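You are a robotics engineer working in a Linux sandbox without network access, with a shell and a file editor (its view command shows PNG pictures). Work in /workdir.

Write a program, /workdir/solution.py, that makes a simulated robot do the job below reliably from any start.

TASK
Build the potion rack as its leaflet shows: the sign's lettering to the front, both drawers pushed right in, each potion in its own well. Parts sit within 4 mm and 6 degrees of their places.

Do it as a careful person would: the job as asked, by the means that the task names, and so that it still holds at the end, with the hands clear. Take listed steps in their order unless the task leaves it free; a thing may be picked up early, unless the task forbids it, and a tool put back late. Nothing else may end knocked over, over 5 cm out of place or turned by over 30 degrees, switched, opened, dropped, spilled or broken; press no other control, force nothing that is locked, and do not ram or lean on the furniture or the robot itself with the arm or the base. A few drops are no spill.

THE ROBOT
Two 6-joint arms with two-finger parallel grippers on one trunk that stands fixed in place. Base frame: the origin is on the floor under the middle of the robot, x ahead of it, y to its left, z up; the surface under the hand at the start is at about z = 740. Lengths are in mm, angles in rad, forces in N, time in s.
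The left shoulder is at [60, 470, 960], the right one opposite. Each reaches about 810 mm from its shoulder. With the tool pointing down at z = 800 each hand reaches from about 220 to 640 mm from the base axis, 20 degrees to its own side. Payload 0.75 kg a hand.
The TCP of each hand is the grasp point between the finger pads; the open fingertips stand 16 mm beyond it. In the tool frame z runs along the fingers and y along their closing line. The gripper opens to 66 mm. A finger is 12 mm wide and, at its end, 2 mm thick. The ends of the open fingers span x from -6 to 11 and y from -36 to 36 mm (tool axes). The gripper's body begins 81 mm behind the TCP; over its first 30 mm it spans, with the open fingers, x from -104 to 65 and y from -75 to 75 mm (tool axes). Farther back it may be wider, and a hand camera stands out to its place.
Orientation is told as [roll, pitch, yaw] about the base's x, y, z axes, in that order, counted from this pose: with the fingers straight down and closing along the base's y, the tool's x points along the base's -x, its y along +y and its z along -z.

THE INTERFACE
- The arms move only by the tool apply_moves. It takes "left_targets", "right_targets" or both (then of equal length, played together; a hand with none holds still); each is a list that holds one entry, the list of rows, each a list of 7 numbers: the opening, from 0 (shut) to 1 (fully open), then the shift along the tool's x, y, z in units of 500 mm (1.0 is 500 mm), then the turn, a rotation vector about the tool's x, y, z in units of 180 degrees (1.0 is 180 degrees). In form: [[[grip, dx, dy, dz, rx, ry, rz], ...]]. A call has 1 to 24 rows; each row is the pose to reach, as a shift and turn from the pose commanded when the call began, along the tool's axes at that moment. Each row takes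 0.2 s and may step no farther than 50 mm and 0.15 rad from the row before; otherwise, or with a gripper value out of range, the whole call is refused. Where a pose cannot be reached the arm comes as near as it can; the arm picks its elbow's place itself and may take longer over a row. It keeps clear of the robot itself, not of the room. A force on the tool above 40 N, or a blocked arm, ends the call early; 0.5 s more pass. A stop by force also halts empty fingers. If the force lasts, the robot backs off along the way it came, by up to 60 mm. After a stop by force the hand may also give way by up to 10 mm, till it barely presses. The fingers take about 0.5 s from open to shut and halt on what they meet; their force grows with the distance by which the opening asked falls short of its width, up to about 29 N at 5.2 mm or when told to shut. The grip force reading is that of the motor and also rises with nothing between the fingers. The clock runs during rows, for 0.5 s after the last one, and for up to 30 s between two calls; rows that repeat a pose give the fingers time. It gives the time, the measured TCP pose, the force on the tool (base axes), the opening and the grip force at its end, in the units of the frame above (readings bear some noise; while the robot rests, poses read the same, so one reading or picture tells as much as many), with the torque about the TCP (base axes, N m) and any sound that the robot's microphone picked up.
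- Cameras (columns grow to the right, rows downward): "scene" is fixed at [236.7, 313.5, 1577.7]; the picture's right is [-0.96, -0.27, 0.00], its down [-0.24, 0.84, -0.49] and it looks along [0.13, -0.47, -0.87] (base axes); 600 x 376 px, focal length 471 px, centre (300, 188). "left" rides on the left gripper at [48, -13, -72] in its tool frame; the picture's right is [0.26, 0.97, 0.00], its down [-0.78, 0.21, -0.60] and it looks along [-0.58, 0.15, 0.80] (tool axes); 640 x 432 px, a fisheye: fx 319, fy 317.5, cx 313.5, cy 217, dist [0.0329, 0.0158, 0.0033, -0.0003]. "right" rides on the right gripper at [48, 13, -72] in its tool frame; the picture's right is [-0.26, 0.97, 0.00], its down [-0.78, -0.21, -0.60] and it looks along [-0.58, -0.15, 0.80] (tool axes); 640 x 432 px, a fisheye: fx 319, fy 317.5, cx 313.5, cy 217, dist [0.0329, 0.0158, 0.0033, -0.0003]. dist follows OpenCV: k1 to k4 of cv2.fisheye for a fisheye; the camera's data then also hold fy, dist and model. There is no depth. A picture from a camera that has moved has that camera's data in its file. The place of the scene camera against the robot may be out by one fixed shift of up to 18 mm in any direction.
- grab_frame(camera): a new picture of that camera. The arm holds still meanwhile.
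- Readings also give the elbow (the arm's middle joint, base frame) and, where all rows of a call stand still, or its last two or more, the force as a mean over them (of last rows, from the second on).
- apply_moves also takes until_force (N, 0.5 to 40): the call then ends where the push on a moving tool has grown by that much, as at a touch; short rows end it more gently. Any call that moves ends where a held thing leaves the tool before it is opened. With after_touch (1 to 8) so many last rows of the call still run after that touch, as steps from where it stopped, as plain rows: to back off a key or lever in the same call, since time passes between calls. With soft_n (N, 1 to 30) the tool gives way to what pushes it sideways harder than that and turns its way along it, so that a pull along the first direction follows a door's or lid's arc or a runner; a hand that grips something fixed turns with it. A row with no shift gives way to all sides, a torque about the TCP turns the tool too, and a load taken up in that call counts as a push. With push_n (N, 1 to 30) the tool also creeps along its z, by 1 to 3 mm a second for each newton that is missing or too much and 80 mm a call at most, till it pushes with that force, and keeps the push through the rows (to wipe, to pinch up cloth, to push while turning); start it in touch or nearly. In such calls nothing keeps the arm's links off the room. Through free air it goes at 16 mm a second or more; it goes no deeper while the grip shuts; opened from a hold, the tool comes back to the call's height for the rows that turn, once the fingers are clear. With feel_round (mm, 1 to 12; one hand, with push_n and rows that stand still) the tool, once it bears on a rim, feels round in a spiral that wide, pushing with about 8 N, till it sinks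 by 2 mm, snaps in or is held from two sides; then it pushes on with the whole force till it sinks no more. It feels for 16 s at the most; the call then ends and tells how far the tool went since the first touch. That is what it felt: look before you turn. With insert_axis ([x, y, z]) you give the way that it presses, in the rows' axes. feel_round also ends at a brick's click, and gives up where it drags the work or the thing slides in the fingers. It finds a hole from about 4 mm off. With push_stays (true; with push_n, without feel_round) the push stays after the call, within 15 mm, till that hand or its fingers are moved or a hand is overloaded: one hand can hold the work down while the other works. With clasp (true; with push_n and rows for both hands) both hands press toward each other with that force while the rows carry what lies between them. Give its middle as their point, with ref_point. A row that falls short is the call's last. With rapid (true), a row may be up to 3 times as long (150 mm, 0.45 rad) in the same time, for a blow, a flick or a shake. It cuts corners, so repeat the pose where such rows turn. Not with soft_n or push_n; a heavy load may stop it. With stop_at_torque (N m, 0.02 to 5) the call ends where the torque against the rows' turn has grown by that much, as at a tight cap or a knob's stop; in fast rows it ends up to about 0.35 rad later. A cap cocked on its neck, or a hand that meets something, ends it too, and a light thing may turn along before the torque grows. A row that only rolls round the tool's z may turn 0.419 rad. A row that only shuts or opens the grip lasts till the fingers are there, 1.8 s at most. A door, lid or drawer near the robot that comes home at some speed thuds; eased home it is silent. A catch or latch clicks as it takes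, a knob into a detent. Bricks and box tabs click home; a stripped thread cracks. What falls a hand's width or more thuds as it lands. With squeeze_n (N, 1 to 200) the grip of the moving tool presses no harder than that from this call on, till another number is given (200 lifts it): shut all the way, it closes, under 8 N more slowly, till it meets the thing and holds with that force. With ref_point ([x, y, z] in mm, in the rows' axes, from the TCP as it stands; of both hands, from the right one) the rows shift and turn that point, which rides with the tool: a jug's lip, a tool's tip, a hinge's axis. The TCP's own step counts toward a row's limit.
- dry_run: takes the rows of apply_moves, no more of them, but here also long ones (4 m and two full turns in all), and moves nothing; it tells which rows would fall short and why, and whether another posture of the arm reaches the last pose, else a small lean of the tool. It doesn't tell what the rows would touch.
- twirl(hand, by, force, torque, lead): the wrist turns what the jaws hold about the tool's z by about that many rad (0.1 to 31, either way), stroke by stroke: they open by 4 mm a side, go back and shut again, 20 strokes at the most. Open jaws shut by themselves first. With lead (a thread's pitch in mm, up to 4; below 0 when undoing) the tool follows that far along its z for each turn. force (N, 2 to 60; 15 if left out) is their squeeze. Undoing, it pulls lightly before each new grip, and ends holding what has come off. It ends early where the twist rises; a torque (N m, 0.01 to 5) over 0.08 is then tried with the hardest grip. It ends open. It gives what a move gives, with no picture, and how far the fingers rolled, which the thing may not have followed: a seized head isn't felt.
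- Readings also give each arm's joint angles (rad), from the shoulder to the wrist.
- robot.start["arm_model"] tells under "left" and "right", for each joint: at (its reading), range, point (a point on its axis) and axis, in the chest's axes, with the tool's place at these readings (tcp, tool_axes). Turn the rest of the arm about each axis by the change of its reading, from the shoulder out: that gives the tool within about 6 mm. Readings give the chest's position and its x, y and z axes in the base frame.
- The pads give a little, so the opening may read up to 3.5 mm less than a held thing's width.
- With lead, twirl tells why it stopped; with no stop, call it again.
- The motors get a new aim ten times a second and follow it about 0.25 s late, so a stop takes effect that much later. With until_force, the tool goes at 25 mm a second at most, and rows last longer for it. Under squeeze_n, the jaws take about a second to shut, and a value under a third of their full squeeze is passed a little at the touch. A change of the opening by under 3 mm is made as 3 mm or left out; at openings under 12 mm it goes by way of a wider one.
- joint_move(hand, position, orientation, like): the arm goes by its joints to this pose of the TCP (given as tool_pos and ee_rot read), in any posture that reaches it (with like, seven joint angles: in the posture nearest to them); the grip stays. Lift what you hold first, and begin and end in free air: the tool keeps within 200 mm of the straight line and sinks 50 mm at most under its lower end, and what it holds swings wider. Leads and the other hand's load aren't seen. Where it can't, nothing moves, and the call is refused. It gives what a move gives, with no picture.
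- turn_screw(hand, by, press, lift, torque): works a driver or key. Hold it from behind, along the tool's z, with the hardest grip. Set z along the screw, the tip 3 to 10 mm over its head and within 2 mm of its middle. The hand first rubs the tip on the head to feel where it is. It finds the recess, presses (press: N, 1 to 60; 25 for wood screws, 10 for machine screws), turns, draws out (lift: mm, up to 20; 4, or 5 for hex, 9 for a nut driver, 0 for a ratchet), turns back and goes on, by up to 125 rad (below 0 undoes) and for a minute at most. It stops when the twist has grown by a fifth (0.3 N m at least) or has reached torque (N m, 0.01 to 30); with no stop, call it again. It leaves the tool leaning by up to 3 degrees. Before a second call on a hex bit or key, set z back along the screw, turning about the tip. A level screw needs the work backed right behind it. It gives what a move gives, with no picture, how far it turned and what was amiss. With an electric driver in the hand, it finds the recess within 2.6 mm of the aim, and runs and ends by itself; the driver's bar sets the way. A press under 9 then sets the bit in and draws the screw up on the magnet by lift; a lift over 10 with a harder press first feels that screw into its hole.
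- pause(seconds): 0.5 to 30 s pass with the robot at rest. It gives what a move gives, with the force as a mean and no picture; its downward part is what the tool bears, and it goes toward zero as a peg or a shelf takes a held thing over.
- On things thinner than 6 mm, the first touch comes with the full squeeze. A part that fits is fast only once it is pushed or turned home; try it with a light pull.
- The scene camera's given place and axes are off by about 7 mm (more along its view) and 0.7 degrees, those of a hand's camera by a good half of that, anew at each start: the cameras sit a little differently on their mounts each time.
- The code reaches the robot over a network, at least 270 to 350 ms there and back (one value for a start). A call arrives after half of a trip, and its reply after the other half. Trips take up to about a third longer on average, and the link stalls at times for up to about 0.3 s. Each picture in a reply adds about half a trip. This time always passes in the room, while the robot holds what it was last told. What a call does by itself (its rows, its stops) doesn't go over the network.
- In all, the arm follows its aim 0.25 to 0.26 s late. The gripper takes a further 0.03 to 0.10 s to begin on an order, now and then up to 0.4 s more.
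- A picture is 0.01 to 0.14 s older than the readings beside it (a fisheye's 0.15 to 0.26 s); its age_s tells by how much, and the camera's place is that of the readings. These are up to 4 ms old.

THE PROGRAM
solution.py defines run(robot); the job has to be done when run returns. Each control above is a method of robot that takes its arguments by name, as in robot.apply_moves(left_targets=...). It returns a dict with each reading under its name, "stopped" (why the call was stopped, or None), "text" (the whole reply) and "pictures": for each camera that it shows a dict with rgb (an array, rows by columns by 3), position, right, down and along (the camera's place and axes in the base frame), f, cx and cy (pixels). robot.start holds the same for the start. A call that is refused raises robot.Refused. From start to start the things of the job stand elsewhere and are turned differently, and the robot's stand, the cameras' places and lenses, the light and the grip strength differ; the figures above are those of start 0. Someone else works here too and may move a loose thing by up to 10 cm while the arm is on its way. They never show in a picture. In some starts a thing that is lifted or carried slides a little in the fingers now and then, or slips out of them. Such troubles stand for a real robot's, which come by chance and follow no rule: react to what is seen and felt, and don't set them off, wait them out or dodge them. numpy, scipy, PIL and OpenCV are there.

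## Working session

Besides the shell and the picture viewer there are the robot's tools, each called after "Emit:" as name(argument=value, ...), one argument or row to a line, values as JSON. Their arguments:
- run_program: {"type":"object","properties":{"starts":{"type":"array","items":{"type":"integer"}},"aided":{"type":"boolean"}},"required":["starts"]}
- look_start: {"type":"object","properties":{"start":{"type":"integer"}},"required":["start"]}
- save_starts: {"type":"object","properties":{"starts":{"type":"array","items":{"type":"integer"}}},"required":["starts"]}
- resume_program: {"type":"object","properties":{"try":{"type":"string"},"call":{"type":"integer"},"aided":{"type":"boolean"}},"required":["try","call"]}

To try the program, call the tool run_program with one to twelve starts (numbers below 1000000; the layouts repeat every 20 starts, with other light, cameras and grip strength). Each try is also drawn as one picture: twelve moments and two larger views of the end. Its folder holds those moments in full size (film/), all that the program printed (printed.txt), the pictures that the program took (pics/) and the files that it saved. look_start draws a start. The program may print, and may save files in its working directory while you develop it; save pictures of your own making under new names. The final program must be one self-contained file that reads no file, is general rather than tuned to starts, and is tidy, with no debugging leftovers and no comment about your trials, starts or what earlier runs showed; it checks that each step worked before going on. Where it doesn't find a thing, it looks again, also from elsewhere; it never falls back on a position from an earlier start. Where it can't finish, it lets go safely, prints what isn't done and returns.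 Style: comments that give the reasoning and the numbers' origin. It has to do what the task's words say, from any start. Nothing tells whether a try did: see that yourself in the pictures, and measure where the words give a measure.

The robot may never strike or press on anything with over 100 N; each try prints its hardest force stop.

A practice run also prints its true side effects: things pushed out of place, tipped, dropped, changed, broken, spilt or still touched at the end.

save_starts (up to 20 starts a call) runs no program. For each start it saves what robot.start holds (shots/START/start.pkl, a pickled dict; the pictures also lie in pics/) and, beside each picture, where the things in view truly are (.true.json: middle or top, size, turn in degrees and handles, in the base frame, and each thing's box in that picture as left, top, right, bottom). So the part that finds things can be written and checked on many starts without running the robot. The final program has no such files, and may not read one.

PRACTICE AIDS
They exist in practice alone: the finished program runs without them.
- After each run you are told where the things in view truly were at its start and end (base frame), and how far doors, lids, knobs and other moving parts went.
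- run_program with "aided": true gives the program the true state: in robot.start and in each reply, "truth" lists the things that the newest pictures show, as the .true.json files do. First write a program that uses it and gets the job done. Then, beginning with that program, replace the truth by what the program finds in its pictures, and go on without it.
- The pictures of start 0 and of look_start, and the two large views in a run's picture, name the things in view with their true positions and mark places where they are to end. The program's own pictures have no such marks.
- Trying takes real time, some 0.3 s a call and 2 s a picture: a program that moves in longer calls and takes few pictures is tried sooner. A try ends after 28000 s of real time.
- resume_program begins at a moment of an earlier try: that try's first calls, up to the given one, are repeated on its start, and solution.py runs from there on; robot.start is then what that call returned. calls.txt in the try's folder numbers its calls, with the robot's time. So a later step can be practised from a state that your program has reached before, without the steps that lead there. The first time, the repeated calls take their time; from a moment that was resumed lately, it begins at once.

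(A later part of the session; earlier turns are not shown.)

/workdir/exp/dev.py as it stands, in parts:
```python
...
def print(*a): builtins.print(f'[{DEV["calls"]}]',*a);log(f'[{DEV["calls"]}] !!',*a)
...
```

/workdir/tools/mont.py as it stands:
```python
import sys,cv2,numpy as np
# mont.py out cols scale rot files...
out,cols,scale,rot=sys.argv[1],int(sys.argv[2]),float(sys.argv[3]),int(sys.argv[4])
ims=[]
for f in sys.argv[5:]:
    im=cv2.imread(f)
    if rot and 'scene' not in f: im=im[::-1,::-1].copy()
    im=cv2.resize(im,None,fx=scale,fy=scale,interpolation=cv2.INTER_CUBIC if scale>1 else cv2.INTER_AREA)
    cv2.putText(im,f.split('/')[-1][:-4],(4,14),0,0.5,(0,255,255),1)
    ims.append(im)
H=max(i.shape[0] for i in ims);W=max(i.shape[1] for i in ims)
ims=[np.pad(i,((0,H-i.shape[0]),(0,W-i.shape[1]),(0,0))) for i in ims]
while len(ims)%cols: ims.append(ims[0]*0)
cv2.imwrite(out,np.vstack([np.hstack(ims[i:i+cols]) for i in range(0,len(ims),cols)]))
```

View /workdir/tmp/m.png

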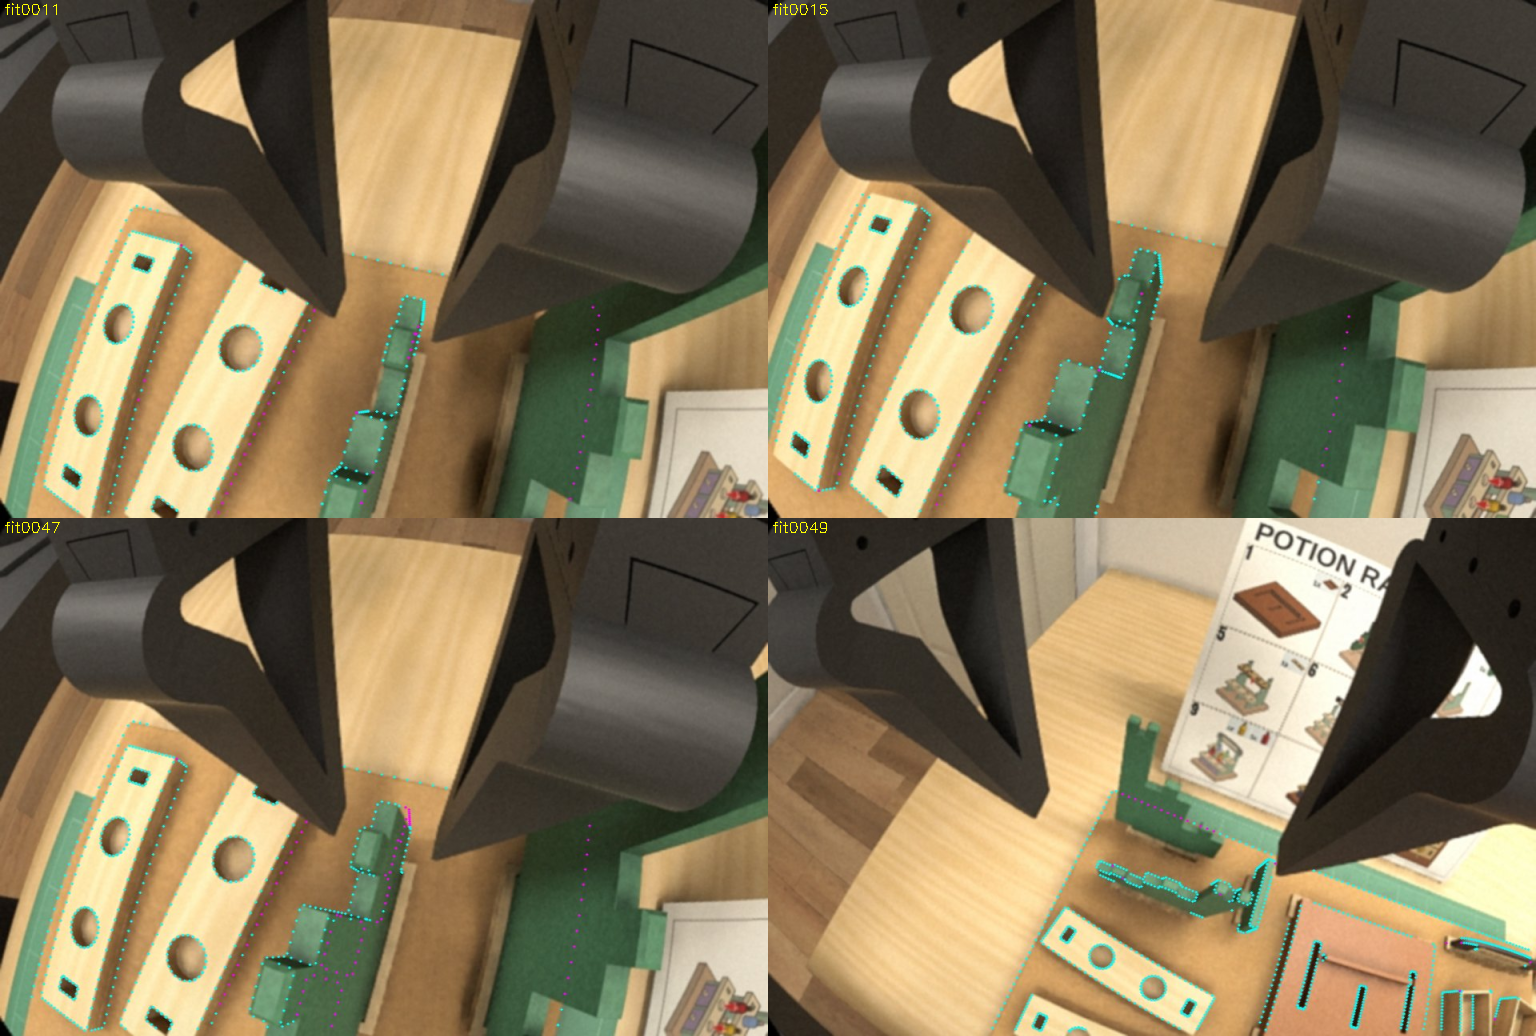

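```bash
cd /workdir && grep -n "seek side" runs/023_start0/log.txt; awk '/pick_up.*potion/{f=1} f' runs/023_start11/log.txt | cut -c1-230 | head -150
```

```text
12:   seek side (False, 170) True [ 30.3 244.5  -0.3   0.3  -0.4 -89.9] err[-0.4  0.6 -0.3] 1s
13:   seek side (False, 170) True [ 30.2 244.5  -0.3   0.3  -0.4 -90. ] err[-0.5  0.6 -0.3] 1s
61:   seek side (True, 170) True [ 90.1 256.5  -0.2  -0.4  -0.1  89.9] err[-0.3  0.8 -0.2] 4s
[370] pick_up blue potion R 0.0 p[ 0 0 21] z[-3 -4 -9] cam[-4 -7 5] str382
   look372 r marks=38,0.97 hand[-1.   0.6  1.6 -0.  -0.1 -0.1] blue potion=36,0.85 at[-126.  -305.3   -0.2   -0.3   -0.1  116.7] err[-1.1 -2.3 -0.2]
   look375 r marks=26,0.96 hand[ 0.5  0.1  0.1  0.3 -0.3 -0. ] blue potion=27,0.71 at[-126.2 -304.7   -0.1    0.2   -0.   117.6] err[-1.1 -1.7 -0.1]
   look382 r marks=19,0.89 hand[ 0.2 -0.2 -0.8  0.  -0.1  0.1] blue potion=21,0.74 w=20.4 slid[2.1 0.8] at[-128.  -306.3   28.3    1.1    0.9   57.4] err[-0.4 -0.5 -2.7]
[382] seat blue potion R 2.2 p[ 0 0 21] z[ 4 3 -9] cam[7 5 5] str503 pivot[7.8 7.8 0. ] entry[-1.6 -1.6  7.  -4.9  4.9  0. ]
   look386 r marks=356,0.87 hand[-1.   0.7 -0.   0.2 -0.4  0.1] blue potion=31,0.82 w=20.4 slid[3.  0.9] at[ 13.5  24.4 124.5  -5.5   6.1  -0.1] err[-0.8 -1.2 -2.8]
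   look388 r marks=340,0.91 hand[-0.4 -0.6  0.   0.   0.   0. ] blue potion=36,0.95 w=20.4 slid[3.4 1.7] at[ 13.9  26.5 117.8  -5.1   6.2  -0. ] err[-0.4 -0.3 -3.5]
      lean392 cmd[-1.6 -1.6  7.  -4.9  4.9  0. ] now[-3.1 -2.9 -3.4 -5.8  5.1  0.3] F[-0.4 -2.3  4.8] depth 10.4
    sweep (array([0.7, 0.7, 0. ]), 2.5, 4) [-3.1 -2.9 -3.4 -5.8  5.1  0.3]
   look393 r marks=257,0.92 hand[ 0.3  0.1  0.5 -0.   0.  -0. ] blue potion=29,0.85 w=20.4 slid[4.1 2.1] at[ 12.8  24.6 100.2  -6.3   5.    0.3] err[-1.1 -0.6 -4.1]
      lean394 cmd[-1.8 -1.8 -2.3  0.   0.   0. ] now[-1.2  0.7 -3.8 -0.  -0.4  0.4] F[ 2.3  3.4 13.5] depth 10.8
      lean395 cmd[0. 0. 0. 0. 0. 0.] now[-1.5  0.5 -3.8 -0.2 -0.3  0.9] F[-0.6 -1.7  8.5] depth 10.8
   look396 r marks=224,0.92 hand[-0.2 -0.2 -0.1  0.1 -0.2  0.1] blue potion=29,0.79 w=20.4 slid[4.9 1.4] at[13.9 27.  98.7  0.3 -0.9  0.7] err[ 0.4 -0.2 -4.3]
      lean397 cmd[-1.1  0.1 -4.3  0.3 -0.9  0.7] now[-1.2  0.4 -4.5  0.2 -1.   0.8] F[ 0.5 -0.5  7. ] depth 11.5
    seating blue potion -> True [-1.2  0.4 -4.5  0.2 -1.   0.8]
   look400 r marks=399,0.90 hand[ 0.9  0.8 -0.8 -0.1 -0.1 -0.1] blue potion=29,0.74 at[ 15.4  28.  102.   -1.1   0.3  -0. ] err[ 0.5  0.5 -1. ]
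== checkpoint 400
   sits blue potion True [ 0.4  0.  -1.  -1.1  0.3 -0. ] 29,0.74
[400] settle_in blue potion [ 0.4  0.  -1.  -1.1  0.3 -0. ]
[400] pick_up green potion R 0.3 p[ 0 0 21] z[-0 -5 -9] cam[ 0 9 -5] str437
   look403 r marks=54,1.00 hand[ 0.3 -0.1 -1.3  0.1 -0.2 -0.2] green potion=42,0.95 at[-112.1 -180.5    0.5    0.1   -0.    25.8] err[-1.1 -0.5  0.5]
   look407 r marks=41,1.00 hand[ 0.3  0.1 -1.   0.  -0.  -0. ] green potion=41,0.91 at[-112.2 -180.6    0.5    0.1   -0.1   26.1] err[-1.2 -0.7  0.5]
   look415 r marks=38,0.97 hand[-0.3  0.1 -0.   0.  -0.   0. ] green potion=60,0.83 w=20.6 slid[0.9 1.4] at[-110.6 -178.8   35.9    1.2    1.5  -93.6] err[-1.5 -0.6  0.8]
[415] seat green potion R 2.0 p[ 0 0 21] z[ 5 0 -9] cam[-9 -0 -5] str497 pivot[7.8 7.8 0. ] entry[-1.6 -1.6  7.  -4.9  4.9  0. ]
   look418 r marks=305,0.85 hand[-0.7  0.5 -0.3  0.  -0.3  0.2] green potion=52,0.82 w=20.6 slid[0.9 0.9] at[ 14.2 -30.9 125.2  -4.6   4.6  -0.2] err[1.2 0.1 0. ]
   look420 r marks=344,0.87 hand[ 0.9  0.   1.2  0.1  0.1 -0.1] green potion=57,0.67 w=20.6 slid[0.8 1. ] at[ 12.7 -29.2 114.4  -4.9   5.    0.2] err[ 0.9 -0.1  0.2]
      lean425 cmd[-1.6 -1.6  7.  -4.9  4.9  0. ] now[-0.3 -2.4  5.8 -5.2  5.   0.3] F[-1.5  1.   8.1] depth 1.2
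    sweep (array([0.7, 0.7, 0. ]), 2.5, 4) [-0.3 -2.4  5.8 -5.2  5.   0.3]
      lean426 cmd[-0.7 -0.7  5.8 -4.9  4.9  0. ] now[ 0.  -2.4  5.6 -5.3  4.9  0.3] F[-3.  -1.9  9.4] depth 1.4
      lean427 cmd[ 0.1  0.1  5.6 -4.9  4.9  0. ] now[ 0.2 -2.9 -1.  -5.8  5.4  0.3] F[-3.3 -3.9  4.2] depth 8.0
   look428 r marks=348,0.85 hand[-0.4  0.4 -0.3 -0.1 -0.1 -0.1] green potion=45,0.75 w=20.6 slid[0.8 0.9] at[ 15.6 -30.7 104.   -5.7   5.1   0.5] err[ 1.8 -0.2 -0.2]
      lean429 cmd[-0.2 -0.2 -0.7  0.   0.   0. ] now[ 2.2  1.9 -0.2 -0.2 -0.1  0.3] F[ 0.6  2.6 15.1] depth 7.2
      lean430 cmd[0. 0. 0. 0. 0. 0.] now[ 2.5  1.6 -0.2 -0.1 -0.2  0.3] F[ 0.7  4.3 13. ] depth 7.2
   look431 r marks=358,0.90 hand[ 0.7 -0.1 -0.2 -0.1 -0.3 -0.1] green potion=45,0.87 w=20.6 slid[1. 1.] at[ 17.3 -29.  102.8   0.1  -1.1   0.3] err[ 1.8 -0.  -0.2]
      lean432 cmd[ 2.2  0.   0.1  0.1 -1.1  0.3] now[ 2.4  0.5  0.3  0.3 -0.9  0.4] F[-2.1  1.8  7. ] depth 6.7
    seating green potion -> True [ 2.4  0.5  0.3  0.3 -0.9  0.4]
   look435 r marks=509,0.90 hand[-0.3 -0.4 -0.6  0.1 -0.1  0.2] green potion=45,0.85 at[ 15.8 -28.4 102.    0.    1.9  -0. ] err[ 0.7 -0.4 -1. ]
== checkpoint 435
   sits green potion True [ 0.8 -0.4 -1.   0.   1.9 -0. ] 45,0.85
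[435] settle_in green potion [ 0.8 -0.4 -1.   0.   1.9 -0. ]
[435] pick_up yellow potion R 0.0 p[ 0 0 21] z[ 1 -2 -10] cam[ 4 -9 3] str424
   look437 r marks=203,0.99 hand[-1.1  0.7 -0.  -0.1 -0.2 -0. ] yellow potion=18,0.78 at[-101.2 -134.8    0.5   -0.6    0.2 -157.5] err[-0.   0.2  0.5]
   look441 r marks=105,0.93 hand[-0.1  0.2 -0.1 -0.  -0.1 -0. ] yellow potion=35,0.81 at[-101.1 -135.     0.5   -0.5   -0.2 -156.6] err[-0.   0.1  0.5]
   look446 r marks=93,1.00 hand[ 0.3 -0.1 -0.5  0.   0.   0.1] yellow potion=35,0.79 w=20.6 slid[1.2 1.2] at[-101.4 -134.1   35.5   -0.9   -0.8  -67. ] err[-0.4  0.4 -0.5]
[446] seat yellow potion R 2.0 p[ 0 0 21] z[ 3  0 -10] cam[10 0 3] str493 pivot[7.8 7.8 0. ] entry[-1.6 -1.6  7.  -4.9  4.9  0. ]
   look449 r marks=166,0.76 hand[-0.2 -0.  -1.   0.2 -0.5 -0.1] yellow potion=35,0.78 w=20.6 slid[0.8 1.4] at[-29.9 -31.   82.9  -4.8   6.1  -0.4] err[-0.2  0.1 -0.4] green potion:19,0.50
   look451 r marks=162,0.75 hand[-0.7  0.3  1.1 -0.2 -0.   0. ] yellow potion=35,0.78 w=20.6 slid[0.6 1.3] at[-30.5 -29.8  76.3  -4.8   5.1  -0.3] err[0.7 0.2 1.1]
      lean456 cmd[-1.6 -1.6  7.  -4.9  4.9  0. ] now[-1.5 -2.2  0.9 -5.4  5.1  0.3] F[2.  2.7 1.6] depth 6.1
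    sweep (array([0.7, 0.7, 0. ]), 2.5, 4) [-1.5 -2.2  0.9 -5.4  5.1  0.3]
   look457 r marks=124,0.71 hand[ 0.7 -1.9 -0.4 -0.  -0.1 -0.1] yellow potion=26,0.50 w=20.6 slid[1.  1.8] at[-29.3 -28.7  63.5  -5.5   4.6   0.3] err[0.7 1.7 0.3]
      lean458 cmd[-1.6 -1.6  0.6  0.   0.   0. ] now[ 0.1  0.5 -0.3  0.1 -0.2  0.3] F[ 2.3  3.8 13. ] depth 7.3
      lean459 cmd[0. 0. 0. 0. 0. 0.] now[ 0.3  0.7 -0.   0.1 -0.3  0.3] F[-1.  -2.1  7.9] depth 7.0
   look460 r marks=136,0.67 hand[-0.3  0.5 -0.2 -0.  -0.1 -0.1] yellow potion=23,0.73 w=20.6 slid[ 8.2 12.8] at[-42.9 -26.8  57.2  -0.1  13.4  -2.7] err[-7.1  2.1 -4.4]
      lean461 cmd[-13.5   0.9  -6.1  -0.1  13.4  -2.7] now[-12.2   1.4  -6.   -0.3  12.6  -2.1] F[-0.4 -3.   5.7] depth 13.0
    seating yellow potion -> True [-12.2   1.4  -6.   -0.3  12.6  -2.1]
   look464 r marks=297,0.73 hand[ 0.7  0.7 -0.2  0.1 -0.1  0.1] yellow potion=14,0.86 at[-29.8 -27.8  59.7  -0.   -0.5   0. ] err[ 0.   1.2 -1.3]
== checkpoint 464
   sits yellow potion True [-0.8  0.2 -1.3 -0.  -0.5  0. ] 14,0.86
[464] settle_in yellow potion [-0.8  0.2 -1.3 -0.  -0.5  0. ]
[464] pick_up red potion R 0.0 p[ 0 0 21] z[-4 -3 -9] cam[-7 -5 5] str440
   look467 r marks=41,1.00 hand[-1.3 -0.5  2.4  0.1  0.2 -0.2] red potion=36,0.88 at[ -98.8 -260.5    0.1   -0.2   -1.3  136.5] err[-1.  -1.8  0.1]
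   look470 r marks=36,1.00 hand[ 0.4  0.3  0.   0.1 -0.1 -0.1] red potion=36,0.84 at[ -98.9 -260.4    0.1   -0.1   -1.3  136.3] err[-1.  -1.8  0.1]
   look476 r marks=47,0.96 hand[ 0.1  0.  -0.  -0.  -0.1 -0. ] red potion=32,0.94 w=20.6 slid[2.5 1. ] at[ -97.2 -261.7   31.3    0.9    0.5   31.6] err[-0.9 -1.  -2.7]
[476] seat red potion R 2.1 p[ 0 0 21] z[ 5 0 -9] cam[9 0 5] str505 pivot[7.8 7.8 0. ] entry[-1.6 -1.6  7.  -4.9  4.9  0. ]
   look480 r marks=292,0.68 hand[ 0.2 -0.3 -0.8  0.  -0.7  0. ] red potion=34,0.67 w=20.6 slid[3.3 1.5] at[-30.7  27.2  84.4  -5.6   6.    0.1] err[ 0.9  0.6 -1.8]
   look482 r marks=263,0.68 hand[-0.1  0.1 -0.1  0.   0.   0.1] red potion=28,0.60 w=20.6 slid[4. 2.] at[-31.   25.9  72.3  -5.1   5.1   0.3] err[ 0.2  0.1 -2.9] yellow potion:27,0.46 tread:67,0.47
[482] !! the red potion has slid in the fingers
== checkpoint 482
   look485 r marks=280,0.74 hand[ 0.2  0.7 -0.2 -0.   0.   0.1] red potion=35,0.87 w=20.6 slid[0.1 0.7] at[-46.9  26.4 103.5  -5.3   6.6   0.6] err[-0.1 -0.3 -2.7] yellow potion:30,0.49
[485] seat red potion R 0.8 p[ 1 -0 25] z[ 5 0 -9] cam[9 0 5] str505 pivot[7.8 7.8 0. ] entry[-1.6 -1.6  7.  -4.9  4.9  0. ]
   look488 r marks=303,0.70 hand[-0.1 -0.2  0.1 -0.  -0.1  0. ] red potion=35,0.52 w=20.6 slid[0.3 0.7] at[-29.8  24.3  83.1  -5.3   5.6   0.3] err[ 0.6 -0.4 -3.1]
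   look490 r marks=263,0.66 hand[-0.2 -0.4  0.2  0.   0.  -0. ] red potion=14,1.00 w=20.6 slid[ 3.6 13. ] at[-39.3  33.3  69.6   4.4  13.3   2.1] err[-3.5  4.5 -4.1] yellow potion:27,0.50 tread:74,0.47
[490] !! the red potion has slid in the fingers
== checkpoint 490
   look493 r marks=334,0.73 hand[ 0.3  0.4 -0.3  0.  -0.   0.1] red potion=14,1.00 w=20.6 slid[0.1 0.1] at[-41.7  32.1 103.4   3.8  14.3   2.2] err[-3.5  4.6 -4.4]
[493] seat red potion R 1.0 p[ 4 -5 27] z[ 6 -1 -8] cam[8 0 6] str520 pivot[7.8 7.8 0. ] entry[-1.6 -1.6  7.  -4.9  4.9  0. ]
   look496 r marks=339,0.75 hand[-0.5  0.3 -0.7 -0.2 -0.   0.1] red potion=14,0.93 w=20.6 slid[0.1 0.4] at[-30.9  25.6  89.9  -4.8   5.   -0.5] err[-2.7  3.7 -5.3] yellow potion:17,0.46
   look498 r marks=270,0.68 hand[-0.  -0.6  0.8  0.  -0.1 -0.1] red potion=14,0.93 w=20.6 slid[0.3 0.6] at[-31.9  26.3  66.9  -5.2   5.4   0. ] err[-2.5  3.5 -4.3] drawer:16,0.06
      lean503 cmd[-1.6 -1.6  7.  -4.9  4.9  0. ] now[-1.1 -0.6  7.2 -4.4  4.8  0. ] F[1.2 1.7 1.1] depth -0.2
    sweep (array([0.7, 0.7, 0. ]), 2.5, 4) [-1.1 -0.6  7.2 -4.4  4.8  0. ]
      lean504 cmd[-0.7 -0.7  7.  -4.9  4.9  0. ] now[-2.  -0.7  6.  -4.4  5.   0.1] F[-0.8 -3.1  0.2] depth 1.0
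      lean505 cmd[ 0.2  0.2  6.  -4.9  4.9  0. ] now[-1.5 -0.5  3.7 -4.8  5.2  0.1] F[-2.5 -6.6 -0.2] depth 3.3
      lean506 cmd[ 1.1  1.1  3.7 -4.9  4.9  0. ] now[-1.1 -0.2  3.  -4.7  5.1  0. ] F[-2.8 -7.3  2.1] depth 4.0
      lean507 cmd[ 1.9  1.9  3.  -4.9  4.9  0. ] now[ 0.2  2.   3.4 -4.6  5.   0.1] F[-3.4 -6.4  1.6] depth 3.6
      lean508 cmd[ 2.8  2.8  3.  -4.9  4.9  0. ] now[ 0.5  2.   3.3 -4.7  5.1  0.2] F[-4.1 -6.6  2.5] depth 3.7
      lean509 cmd[ 3.7  3.7  3.  -4.9  4.9  0. ] now[ 1.6  3.3  3.5 -4.7  5.   0.3] F[-4.5 -6.7  2.7] depth 3.5
   look510 r marks=259,0.70 hand[-0.4  0.4 -0.3  0.   0.   0.1] red potion=14,0.93 w=20.6 slid[0.4 0.8] at[-28.1  30.5  66.5  -4.6   4.7   0.1] err[-2.   3.5 -4.7] yellow potion:24,0.49 drawer:15,0.07
      lean511 cmd[3.6 3.6 2.  0.  0.  0. ] now[ 2.8  4.4  4.1 -0.  -0.3  0.2] F[-2.2  1.9 11. ] depth 2.9
      lean512 cmd[0. 0. 0. 0. 0. 0.] now[ 2.9  2.4  4.   0.5 -0.8  0.1] F[ 2.2  6.5 10.1] depth 3.0
   look513 r marks=274,0.63 hand[-0.1 -0.3 -0.6 -0.1  0.1  0.1] red potion=15,1.00 w=20.6 slid[0.4 1. ] at[-26.3  31.7  65.6   0.5  -1.   -0.1] err[-1.7  3.5 -4.4] yellow potion:31,0.41 drawer:26,0.02 drawer:16,0.10
      lean514 cmd[2.  0.  0.  1.5 0.  0. ] now[ 2.1  3.3  4.7  1.6 -0.9  0.4] F[ 0.4  3.5 11.7] depth 2.3
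      lean515 cmd[-2.   0.   0.  -1.5  0.   0. ] now[ 0.1  0.3  4.1 -0.8 -0.4  0.1] F[-1.3 -3.2  6.1] depth 2.9
      lean516 cmd[0. 0. 0. 0. 0. 0.] now[-0.   1.6  3.9 -0.1 -0.6  0.3] F[-1.1  2.  11.7] depth 3.1
      lean517 cmd[0.  2.  0.  0.  1.5 0. ] now[0.1 2.5 4.  0.4 0.7 0.1] F[-2.4 -5.3  8.2] depth 3.0
      lean518 cmd[ 0.  -2.   0.   0.  -1.5  0. ] now[ 0.2  2.2  3.8  0.5 -1.9  0.4] F[ 0.4  5.4 11. ] depth 3.2
      lean519 cmd[0. 0. 0. 0. 0. 0.] now[-0.   2.2  3.8  0.6 -0.7  0.4] F[-1.1 -2.   8.5] depth 3.2
   look520 r marks=280,0.64 hand[-0.1 -0.   0.1  0.1 -0.  -0. ] red potion=16,0.94 w=20.6 slid[0.7 1.5] at[-28.4  30.6  65.2   0.8  -1.2   0.4] err[-1.9  3.3 -4.8] yellow potion:31,0.43 drawer:25,0.04 drawer:16,0.24
      lean521 cmd[2.  0.  0.  1.5 0.  0. ] now[ 0.4  3.4  4.3  1.4 -0.8  0.6] F[-1.8  3.7 13.7] depth 2.7
      lean522 cmd[-2.   0.   0.  -1.5  0.   0. ] now[-0.4  1.1  4.1 -0.6 -0.4  0.1] F[-1.3 -2.2  8.5] depth 2.9
      lean523 cmd[0. 0. 0. 0. 0. 0.] now[-1.3  1.8  3.4 -0.1 -0.6  0.5] F[ 0.2  4.8 13.6] depth 3.6
      lean524 cmd[0.  2.  0.  0.  1.5 0. ] now[-1.6  2.2  3.5  0.2  0.9  0.3] F[-3.  -2.3 11.2] depth 3.5
      lean525 cmd[ 0.  -2.   0.   0.  -1.5  0. ] now[-0.8  1.8  4.   0.4 -2.   0.5] F[ 0.4  6.7 13.5] depth 3.0
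      lean526 cmd[0. 0. 0. 0. 0. 0.] now[-1.1  2.3  4.1  0.3 -0.6  0.5] F[-2.1 -3.1  8.6] depth 2.9
   look527 r marks=276,0.64 hand[-0.2 -0.3  0.2  0.  -0.1  0. ] red potion=16,1.00 w=20.6 slid[0.8 1.8] at[-29.7  30.8  65.1   0.5  -0.7   0.4] err[-2.   3.6 -3.9] yellow potion:33,0.40 drawer:26,0.05 drawer:16,0.29
      lean528 cmd[2.  0.  0.  1.5 0.  0. ] now[-1.   4.4  3.8  1.3 -0.6  0.5] F[-2.   2.5 18.6] depth 3.2
      lean529 cmd[-2.   0.   0.  -1.5  0.   0. ] now[-1.6  1.7  3.6 -0.7 -0.6  0.4] F[-1.3  0.8 13.2] depth 3.4
      lean530 cmd[0. 0. 0. 0. 0. 0.] now[-2.2  4.   3.2  0.3 -0.7  0.8] F[ 0.9  6.1 16.7] depth 3.8
      lean531 cmd[0.  2.  0.  0.  1.5 0. ] now[-2.6  4.2  3.3  0.4  0.6  0.8] F[-1.8 -3.4 14.3] depth 3.7
      lean532 cmd[ 0.  -2.   0.   0.  -1.5  0. ] now[-2.6  3.5  3.7  0.7 -1.8  0.9] F[ 0.8  8.4 16.2] depth 3.3
      lean533 cmd[0. 0. 0. 0. 0. 0.] now[-3.1  3.3  3.5  0.2 -0.7  1. ] F[-1.9  0.3 15.9] depth 3.5
   look534 r marks=267,0.63 hand[-0.  -1.1  0.3 -0.   0.  -0.1] red potion=16,1.00 w=20.6 slid[0.9 1.9] at[-31.6  31.5  64.4   0.2  -0.7   0.9] err[-1.9  4.4 -4.6] yellow potion:32,0.44 drawer:25,0.02 drawer:15,0.31
[535] !!     seating red potion -> False [-4.9  6.  19.  -0.   0.2  0.8]
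   look537 r marks=334,0.73 hand[ 0.   1.4 -0.8  0.1 -0.2  0.2] red potion=14,1.00 w=20.6 slid[1.  1.9] at[-29.6  20.3  84.8  -5.2   5.7  -0.6] err[-3.1  3.5 -3.4] yellow potion:19,0.46 tread:52,0.49
   look539 r marks=292,0.71 hand[-0.  -0.2  0.   0.  -0.  -0. ] red potion=10,0.90 w=20.6 slid[1.  2.2] at[-28.7  26.5  73.4  -4.6   5.    0. ] err[-2.6  3.5 -3.8] yellow potion:24,0.37
      lean544 cmd[-1.6 -1.6  7.  -4.9  4.9  0. ] now[-2.2 -0.3  3.8 -4.9  5.   0.3] F[-2.3 -1.1  4.6] depth 3.2
    sweep (array([0.7, 0.7, 0. ]), 2.5, 4) [-2.2 -0.3  3.8 -4.9  5.   0.3]
      lean545 cmd[-0.7 -0.7  3.8 -4.9  4.9  0. ] now[-2.2 -0.1  3.7 -5.   4.7  0.4] F[-4.  -6.7  7.9] depth 3.3
      lean546 cmd[ 0.2  0.2  3.7 -4.9  4.9  0. ] now[-1.8  0.6  3.7 -5.1  4.7  0.3] F[-5.2 -6.8  9.3] depth 3.3
      lean547 cmd[ 1.1  1.1  3.7 -4.9  4.9  0. ] now[-1.9  1.7  3.6 -5.3  4.8  0.4] F[-5.8 -7.9  9.1] depth 3.4
      lean548 cmd[ 2.   2.   3.6 -4.9  4.9  0. ] now[-1.7  2.9  3.7 -5.3  4.8  0.4] F[-6.1 -7.3  9.4] depth 3.3
      lean549 cmd[ 2.8  2.8  3.6 -4.9  4.9  0. ] now[-1.1  4.   3.8 -5.3  4.8  0.5] F[-5.5 -7.1  7.6] depth 3.2
      lean550 cmd[ 3.7  3.7  3.6 -4.9  4.9  0. ] now[-0.8  5.2  4.2 -5.2  4.8  0.6] F[-7.1 -7.2  8.8] depth 2.8
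   look551 r marks=271,0.68 hand[-0.6  0.2  0.1 -0.1  0.   0.1] red potion=10,0.90 w=20.6 slid[1.1 2.6] at[-29.5  32.3  66.7  -5.1   4.3   0.4] err[-2.7  3.5 -3.5] drawer:16,0.03 tread:44,0.44
      lean552 cmd[3.4 3.4 2.4 0.  0.  0. ] now[-0.3  6.3  4.3 -0.3 -0.5  0.5] F[-6.3 -1.2 15.9] depth 2.7
      lean553 cmd[0. 0. 0. 0. 0. 0.] now[-1.   4.7  3.8  0.1 -0.9  0.6] F[-3.5  3.  14.8] depth 3.2
   look554 r marks=281,0.64 hand[-0.2 -0.2 -0.4  0.1  0.   0. ] red potion=10,1.00 w=20.6 slid[1.2 2.9] at[-29.6  33.8  65.2   0.2  -1.2   0.6] err[-2.2  3.7 -3.8] drawer:25,0.00 drawer:16,0.24
      lean555 cmd[2.  0.  0.  1.5 0.  0. ] now[-1.7  5.6  4.   1.1 -1.   0.9] F[-3.5  1.6 17.3] depth 3.0
      lean556 cmd[-2.   0.   0.  -1.5  0.   0. ] now[-3.   4.7  3.1 -0.8 -0.8  0.7] F[-2.5 -2.7 11.3] depth 3.9
      lean557 cmd[0. 0. 0. 0. 0. 0.] now[-4.6  5.2 -3.  -0.1 -0.5  0.7] F[-0.1  5.3 10.2] depth 10.0
      lean558 cmd[0.  2.  0.  0.  1.5 0. ] now[-4.9  5.5 -3.  -0.1  1.2  1.1] F[-3.7 -2.7  8.2] depth 10.0
      lean559 cmd[ 0.  -2.   0.   0.  -1.5  0. ] now[-4.   4.6 -2.9  0.2 -1.9  1. ] F[-0.3  6.9 11.3] depth 9.9
      lean560 cmd[0. 0. 0. 0. 0. 0.] now[-4.1  3.8 -2.7 -0.1 -0.6  0.8] F[-1.5 -3.1  7.9] depth 9.7
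   look561 r marks=249,0.64 hand[ 0.1 -0.8  0.  -0.1 -0.1 -0.1] red potion=10,1.00 w=20.6 slid[1.3 3. ] at[-32.3  33.4  58.5  -0.1  -0.6   0.8] err[-1.6  4.5 -3.5] drawer:29,0.02 drawer:17,0.32
      lean562 cmd[-3.6  7.4 -2.7 -0.1 -0.6  0.8] now[-3.7  8.7 -3.   0.2 -0.8  1. ] F[-0.5  0.6  5.1] depth 10.0
    seating red potion -> True [-3.7  8.7 -3.   0.2 -0.8  1. ]
   look565 r marks=417,0.69 hand[ 0.9  1.  -0.4  0.1  0.2  0.1] red potion=28,0.54 at[-28.2  25.9  61.6  -0.8  -0.1   0. ] err[ 0.7 -0.8  0.6] yellow potion:31,0.48 drawer:59,0.17 drawer:45,0.33
== checkpoint 565
   sits red potion True [ 0.8 -2.1  0.6 -0.8 -0.1  0. ] 29,0.49
[565] settle_in red potion [ 0.8 -2.1  0.6 -0.8 -0.1  0. ]
[565] inspect 
   look568 r marks=998,0.89 hand[ 0.8  0.1 -0.2 -0.2 -0.5  0. ]
   look572 l marks=1012,0.91 hand[ 1.4 -0.5 -0.3  0.1 -0.3  0.1]
   sits left side True [ 0.8  0.1 -0.6 -0.1  0.1 -0.1] 102,0.98
   sits right side True [ 0.5 -0.6 -0.6 -0.1  0.   0.1] 108,0.99
   sits divider True [ 0.3 -0.2  0.  -1.4 -0.5 -0.4] 32,0.84
   sits lower tread True [ 0.2 -0.5  0.5 -0.1 -0.3  0.1] 250,0.81
   sits upper tread True [ 0.1  0.   0.4 -0.1 -0.1 -0. ] 272,0.78
   sits sign True [ 0.6  0.5  0.8 -0.  -1.5 -0.3] 410,0.94
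   sits left drawer True [-0.6 -0.3  0.9 -0.3 -1.5  1. ] 112,0.85
   sits right drawer True [ 0.   0.4  0.1  0.4 -1.6  0.2] 98,0.79
```

```bash
cd /workdir && ./py tools/mont.py tmp/m.png 2 0.8 0 runs/023_start11/fit0482.jpg runs/023_start11/fit0490.jpg runs/023_start11/fit0460.jpg runs/023_start11/fit0388.jpg; ls runs/023_start11/pics | head; cat tools/ba.py | head -80
```

```text
000_left.json
000_left.png
000_right.json
000_right.png
000_scene.json
000_scene.png
006_left.json
006_left.png
010_right.json
010_right.png
from dv import *
import inspect
class Par:
    """a parametric shape shared by bodies"""
    def __init__(s,name,fn,free=None,spacing=3.0,**fixed):
        s.name,s.fn,s.fixed,s.spacing=name,fn,fixed,spacing
        s.v={k:p.default for k,p in inspect.signature(fn).parameters.items() if isinstance(p.default,float) and k not in fixed}
        s.v0=dict(s.v);s.bodies=[];s.build()
    def solids(s,v):
        r=s.fn(**v,**s.fixed);return r if isinstance(r,tuple) else (r,[])
    def build(s):
        s.shape=Shape(*s.solids(s.v),spacing=s.spacing)
        for b in s.bodies:b.shape=s.shape
    def body(s,*a,**k):
        b=Body(s.name,a[0],s.shape,*a[1:],**k);s.bodies.append(b);b.par=s;return b
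    def dpoints(s,k):
        v=dict(s.v);v[k]+=0.01;a,b=s.solids(v);C=np.vstack([np.vstack(x[:2]) for x in a+b]);e=s.shape.edges
        P=C[e[:,0].astype(int)]*(1-e[:,2:3])+C[e[:,1].astype(int)]*e[:,2:3]
        return (P-s.shape.points)*100
def ba(fits,pars,blurs=(3,2,1.5,1,0.8,0.7),sig=3.0,verbose=True):
    keys=list(dict.fromkeys((p.name,k) for p in pars for k in p.v));n=len(keys)
    for blur in blurs:
        dP={(id(p),k):p.dpoints(k) for p in pars for k in p.v}
        cur=np.array([next(p for p in pars if p.name==a).v[k]-next(p for p in pars if p.name==a).v0[k] for a,k in keys])
        H=np.eye(n)/sig**2;g=-cur/sig**2;back=[];rs=[]
        for f in fits:
            f._look(reach=9);m=6*len(f.unknowns)
            A=np.zeros((m+n,m+n));b=np.zeros(m+n);A[:m,:m]=f.prior_weight;b[:m]=-f.prior_weight@f._departure()
            for e in f.edges:
                off=e.offsets();pl,w,_=e.match(off,blur);J=e.jacobian(f.unknowns);P=e.points();G=np.zeros((len(P),n))
                grad=((e.view.pixels(P+0.01*np.eye(3)[:,None])-e.view.pixels(P))*e.across).sum(2).T*100
                for i in np.unique(e.owner):
                    body=e.bodies[i];mine=e.owner==i
                    if getattr(body,'par',None) in pars:
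                        for k in body.par.v:
                            G[mine,keys.index((body.par.name,k))]=((dP[id(body.par),k][e.index[mine]]@body.pose[:3,:3].T)*grad[mine]).sum(1)
                J=np.c_[J,G];A+=(J.T*w)@J;b+=(J.T*w)@(pl-off);rs.append((pl-off)[w>0.4])
            Ai=np.linalg.inv(A[:m,:m]);H+=A[m:,m:]-A[m:,:m]@Ai@A[:m,m:];g+=b[m:]-A[m:,:m]@Ai@b[:m];back.append((Ai,A[:m,m:],b[:m]))
        d=np.linalg.solve(H,g)
        for f,(Ai,B,b) in zip(fits,back): f._move(Ai@(b-B@d))
        for p in pars:
            for k in p.v:p.v[k]+=d[keys.index((p.name,k))]
            p.build()
    sd=np.sqrt(np.diag(np.linalg.inv(H)));rs=np.concatenate(rs);print('rms',rs.std(),len(rs))
    for name in dict.fromkeys(p.name for p in pars):
        p=next(p for p in pars if p.name==name);print(name,', '.join(f"{k}={v:.2f}({sd[keys.index((name,k))]:.2f})" for k,v in p.v.items()))
    for f in fits: f._look(reach=5)
PARS={n:Par(n if 'potion' not in n.split()[-1] else 'potion',fn) for n,fn in MAKE.items()}
PARS['board']=Par('board',board_solids)
FING={s:Shape(*finger_solids(side=s),spacing=1.5) for s in (-1,1)}
def scene_from_truth(things):
    out=[]
    for t in things:
        if t['name'] in MAKE:
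            T=truthpose(t);n=t['name']
            if n in('stepped side','drawer divider'): d=spread([.7,.5,.1],[1,.3,.5])
            elif n=='potions sign': d=spread([.5,.7,.1],[.2,1,.5])
            elif n=='potion rack plinth': d=None;out.append(PARS['board'].body(T.copy(),None,spread([.3,.3,0],[0,0,.1])))
            else: d=spread([.5,.5,0],[0,0,.5])
            out.append(PARS[n].body(T,None,d))
    return out
def handview(p,h,width=66,mnt=None):
    hand=Body('hand',camT(p)@inv(mount(SG[h])))
    cam=Body('cam',mount(SG[h]),None,hand,spread(2.5,.3))
    fs=[Body('f',shift(y=width/2*s),FING[s],hand) for s in (-1,1)]
    v=View(p,cam)
    if mnt is None: Fit([v],fs,fs).run()
    else: cam.local=mnt
    cam.doubt=None;hand.doubt=spread(7,3)
    return hand,cam,fs,v
def alltruth(st):
    th={}
    for c in ['scene','left','right']:
        for t in json.load(open(f'/workdir/shots/{st}/pics/000_{c}.true.json'))['things']: th[(t['name'],tuple(t['centre']))]=t
    return list(th.values())
```

View /workdir/tmp/m.png

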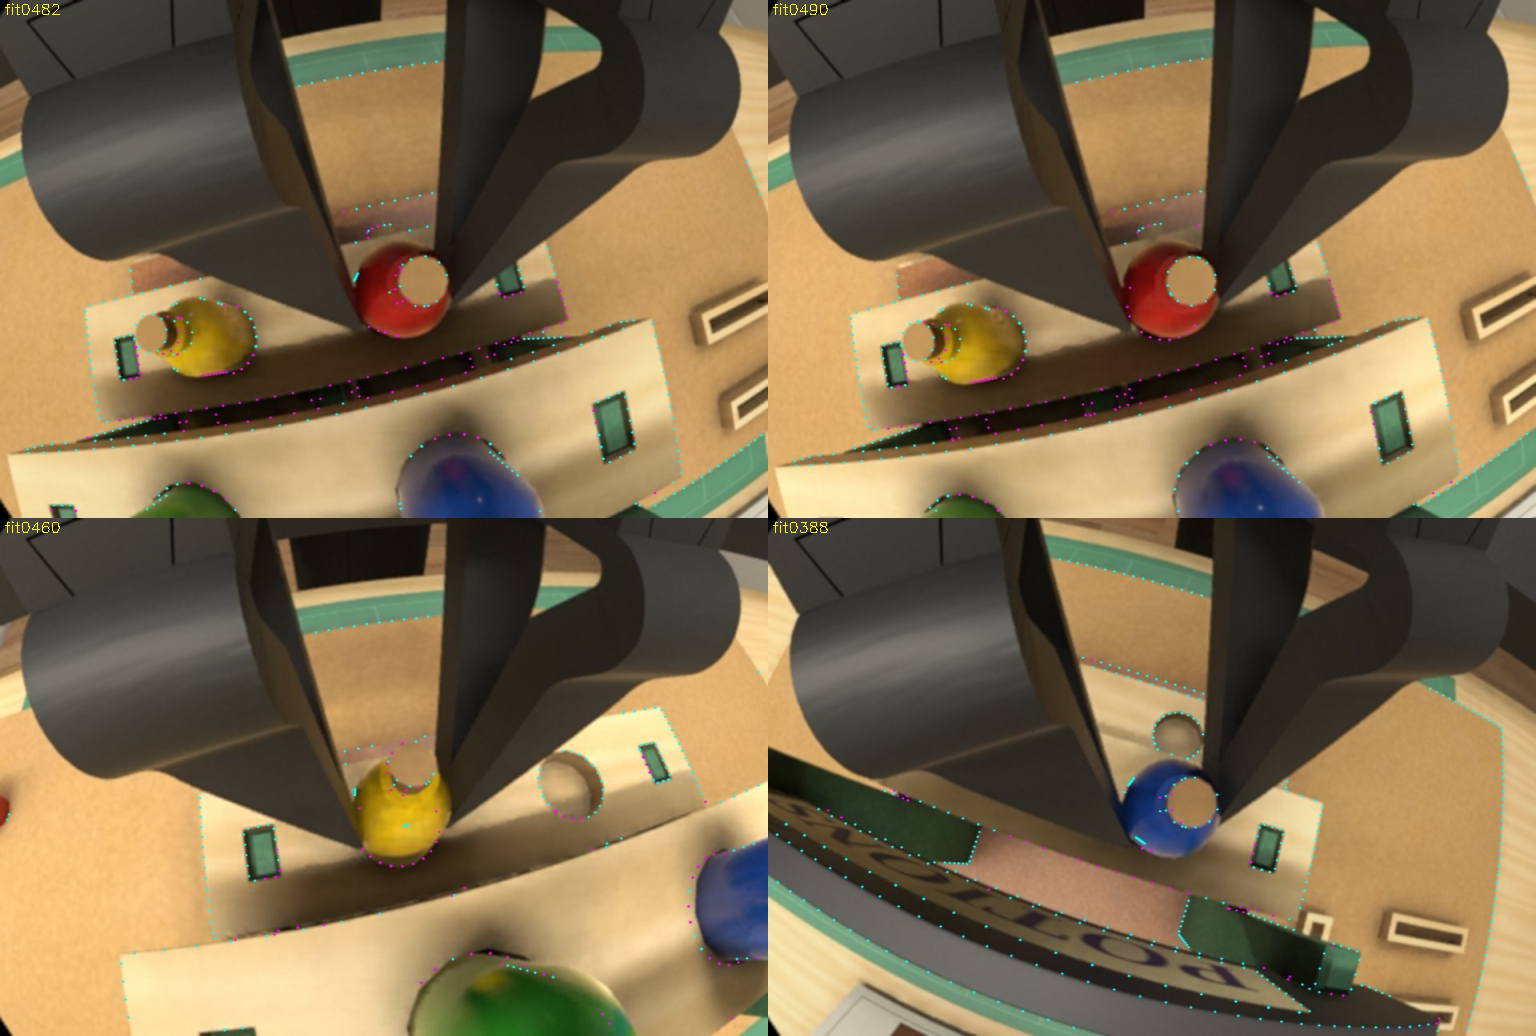

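```bash
cd /workdir && ls runs/023_start11/pics | wc -l; ls runs/023_start11/pics | tail -30 | tr '\n' ' '; cat tools/dv.py tools/off.py tools/mont.py; ./py tools/mont.py tmp/m.png 3 0.53 0 runs/023_start11/fit0{372,403,407,441,470,568}.jpg
```

```text
300
618_right.json 618_right.png 622_left.json 622_left.png 626_right.json 626_right.png 630_right.json 630_right.png 638_right.json 638_right.png 641_right.json 641_right.png 644_right.json 644_right.png 658_right.json 658_right.png 661_right.json 661_right.png 663_right.json 663_right.png 672_right.json 672_right.png 675_right.json 675_right.png 679_right.json 679_right.png 681_right.json 681_right.png 686_left.json 686_left.png import sys; sys.path.insert(0,'/workdir/src')
from c_vision import *
import pickle,json,time
np.set_printoptions(precision=2,suppress=True,linewidth=170)
def draw(view,edges=None,scale=1.5,flip=True):
    im=cv2.resize(np.clip(view.rgb[...,::-1],0,255).astype('u1'),None,fx=scale,fy=scale,interpolation=cv2.INTER_CUBIC)
    if edges is not None and len(edges.owner):
        off=edges.offsets();pl,w,_=edges.match(off,0.8)
        for p,ww in zip(edges.pixels+off[:,None]*edges.across,w):
            cv2.circle(im,tuple(((p+.5)*scale*16-8).astype(int)),16,(255,255,0) if ww>0.45 else (255,0,255),-1,cv2.LINE_AA,4)
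    return im[::-1,::-1].copy() if flip and view.bend is not None else im
def grid(ims,cols,path):
    ims=list(ims);H=max(i.shape[0] for i in ims);W=max(i.shape[1] for i in ims)
    ims=[np.pad(i,((0,H-i.shape[0]),(0,W-i.shape[1]),(0,0))) for i in ims]
    while len(ims)%cols: ims.append(ims[0]*0)
    cv2.imwrite(path,np.vstack([np.hstack(ims[i:i+cols]) for i in range(0,len(ims),cols)]))
def camT(p): return pose(p['position'],squared_up(np.c_[p['right'],p['down'],p['along']]))
def mount(s):
    return pose([48.5,s*12.9,-72.1],squared_up(np.array([[-s*0.256,0.9667,-0.001],[-0.7757,-s*0.2058,-0.5966],[-0.5768,-s*0.153,0.8024]]).T))
SG={'left':-1,'right':1}
MAKE={'stepped side':side_solids,'drawer divider':divider_solids,'bottle tread':tread_solids,'herb drawer':drawer_solids,'potions sign':sign_solids,'potion rack plinth':plinth_solids}
for c in ('red','green','blue','yellow'): MAKE[c+' potion']=(lambda n:(lambda **k:potion_solids(n,**k)))(c+' potion')
def truthpose(t): return shift(t['centre'][0],t['centre'][1],t['foot_top_z'][0])@turn(EZ,t['yaw']+90)
import sys; sys.path.insert(0,'/workdir/src')
import glob,importlib,os
mod=os.path.basename(sorted(glob.glob('/workdir/src/[a-y]_*.py'))[-1])[:-3]
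exec(f'from {mod} import *')
import pickle,json,time
np.set_printoptions(precision=1,suppress=True,linewidth=200)
KIND={'stepped side':'side','drawer divider':'divider','bottle tread':'tread','herb drawer':'drawer','potions sign':'sign'}
def truthpose(t): return shift(t['centre'][0],t['centre'][1],t['foot_top_z'][0])@turn(EZ,t['yaw']+90)
def tw(T): t=to_twist(T);return np.r_[t[:3],t[3:]/DEG]
def alltruth(st):
    th={}
    for c in ['scene','left','right']:
        for t in json.load(open(f'/workdir/shots/{st}/pics/000_{c}.true.json'))['things']: th[(t['name'],tuple(t['centre']))]=t
    return list(th.values())
class Fake:
    def __init__(s,st): s.start=pickle.load(open(f'/workdir/shots/{st}/start.pkl','rb'))
def offline(st):
    b=Bench(Fake(st));T=alltruth(st)
    for t in T:
        n=KIND.get(t['name'],t['name'])
        if n=='potion rack plinth': b.plinth.local=truthpose(t)
        elif n in SHAPES: b.parts.append(Body(n,truthpose(t),SHAPES[n]))
    if not any(p.name=='divider' for p in b.parts): b.parts.append(Body('divider',b.plinth.pose@shift(60,148,0),SHAPES['divider']))
    return b
import sys,cv2,numpy as np
# mont.py out cols scale rot files...
out,cols,scale,rot=sys.argv[1],int(sys.argv[2]),float(sys.argv[3]),int(sys.argv[4])
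ims=[]
for f in sys.argv[5:]:
    im=cv2.imread(f)
    if rot and 'scene' not in f: im=im[::-1,::-1].copy()
    im=cv2.resize(im,None,fx=scale,fy=scale,interpolation=cv2.INTER_CUBIC if scale>1 else cv2.INTER_AREA)
    cv2.putText(im,f.split('/')[-1][:-4],(4,14),0,0.5,(0,255,255),1)
    ims.append(im)
H=max(i.shape[0] for i in ims);W=max(i.shape[1] for i in ims)
ims=[np.pad(i,((0,H-i.shape[0]),(0,W-i.shape[1]),(0,0))) for i in ims]
while len(ims)%cols: ims.append(ims[0]*0)
cv2.imwrite(out,np.vstack([np.hstack(ims[i:i+cols]) for i in range(0,len(ims),cols)]))
```

View /workdir/tmp/m.png

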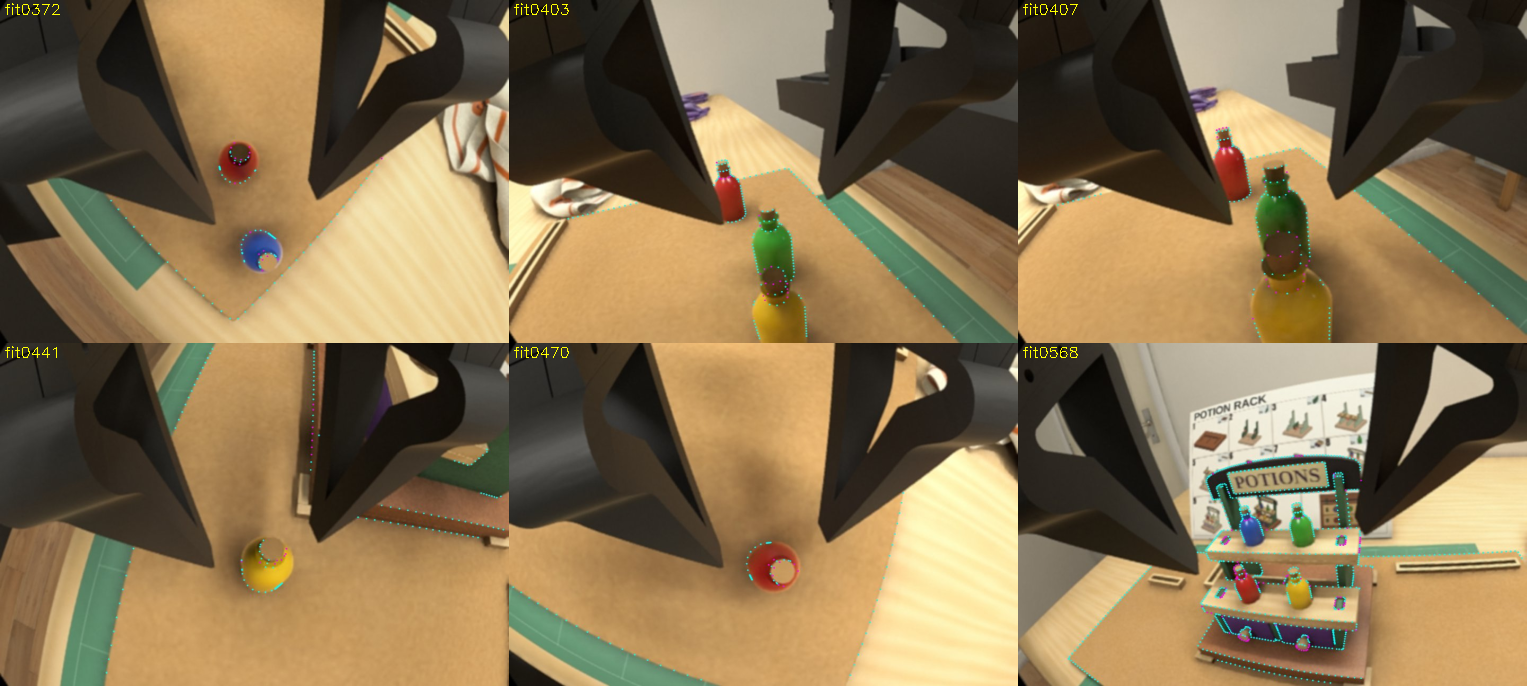

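```bash
cd /workdir && ./py - <<'E'
import cv2,glob,numpy as np
fs=sorted(glob.glob('runs/023_start11/pics/*.png'))
fits=sorted(glob.glob('runs/023_start11/fit*.jpg'))
print(len(fs),len(fits))
# map fit->pic
small=lambda im:cv2.resize(im,(64,43),interpolation=cv2.INTER_AREA).astype(float)
S={f:small(cv2.imread(f)[::-1,::-1]) for f in fs if 'scene' not in f}
out=[]
for n in (403,407):
    a=small(cv2.imread(f'runs/023_start11/fit{n:04d}.jpg'));f=min(S,key=lambda f:np.abs(S[f]-a).mean());print(n,f)
    im=cv2.imread(f)[::-1,::-1]
    out.append(cv2.resize(im[150:430,235:415],None,fx=3.6,fy=3.6,interpolation=cv2.INTER_CUBIC))
cv2.imwrite('tmp/m.png',np.hstack(out))
E
```

```text
150 148
403 runs/023_start11/pics/447_right.png
407 runs/023_start11/pics/451_right.png
```

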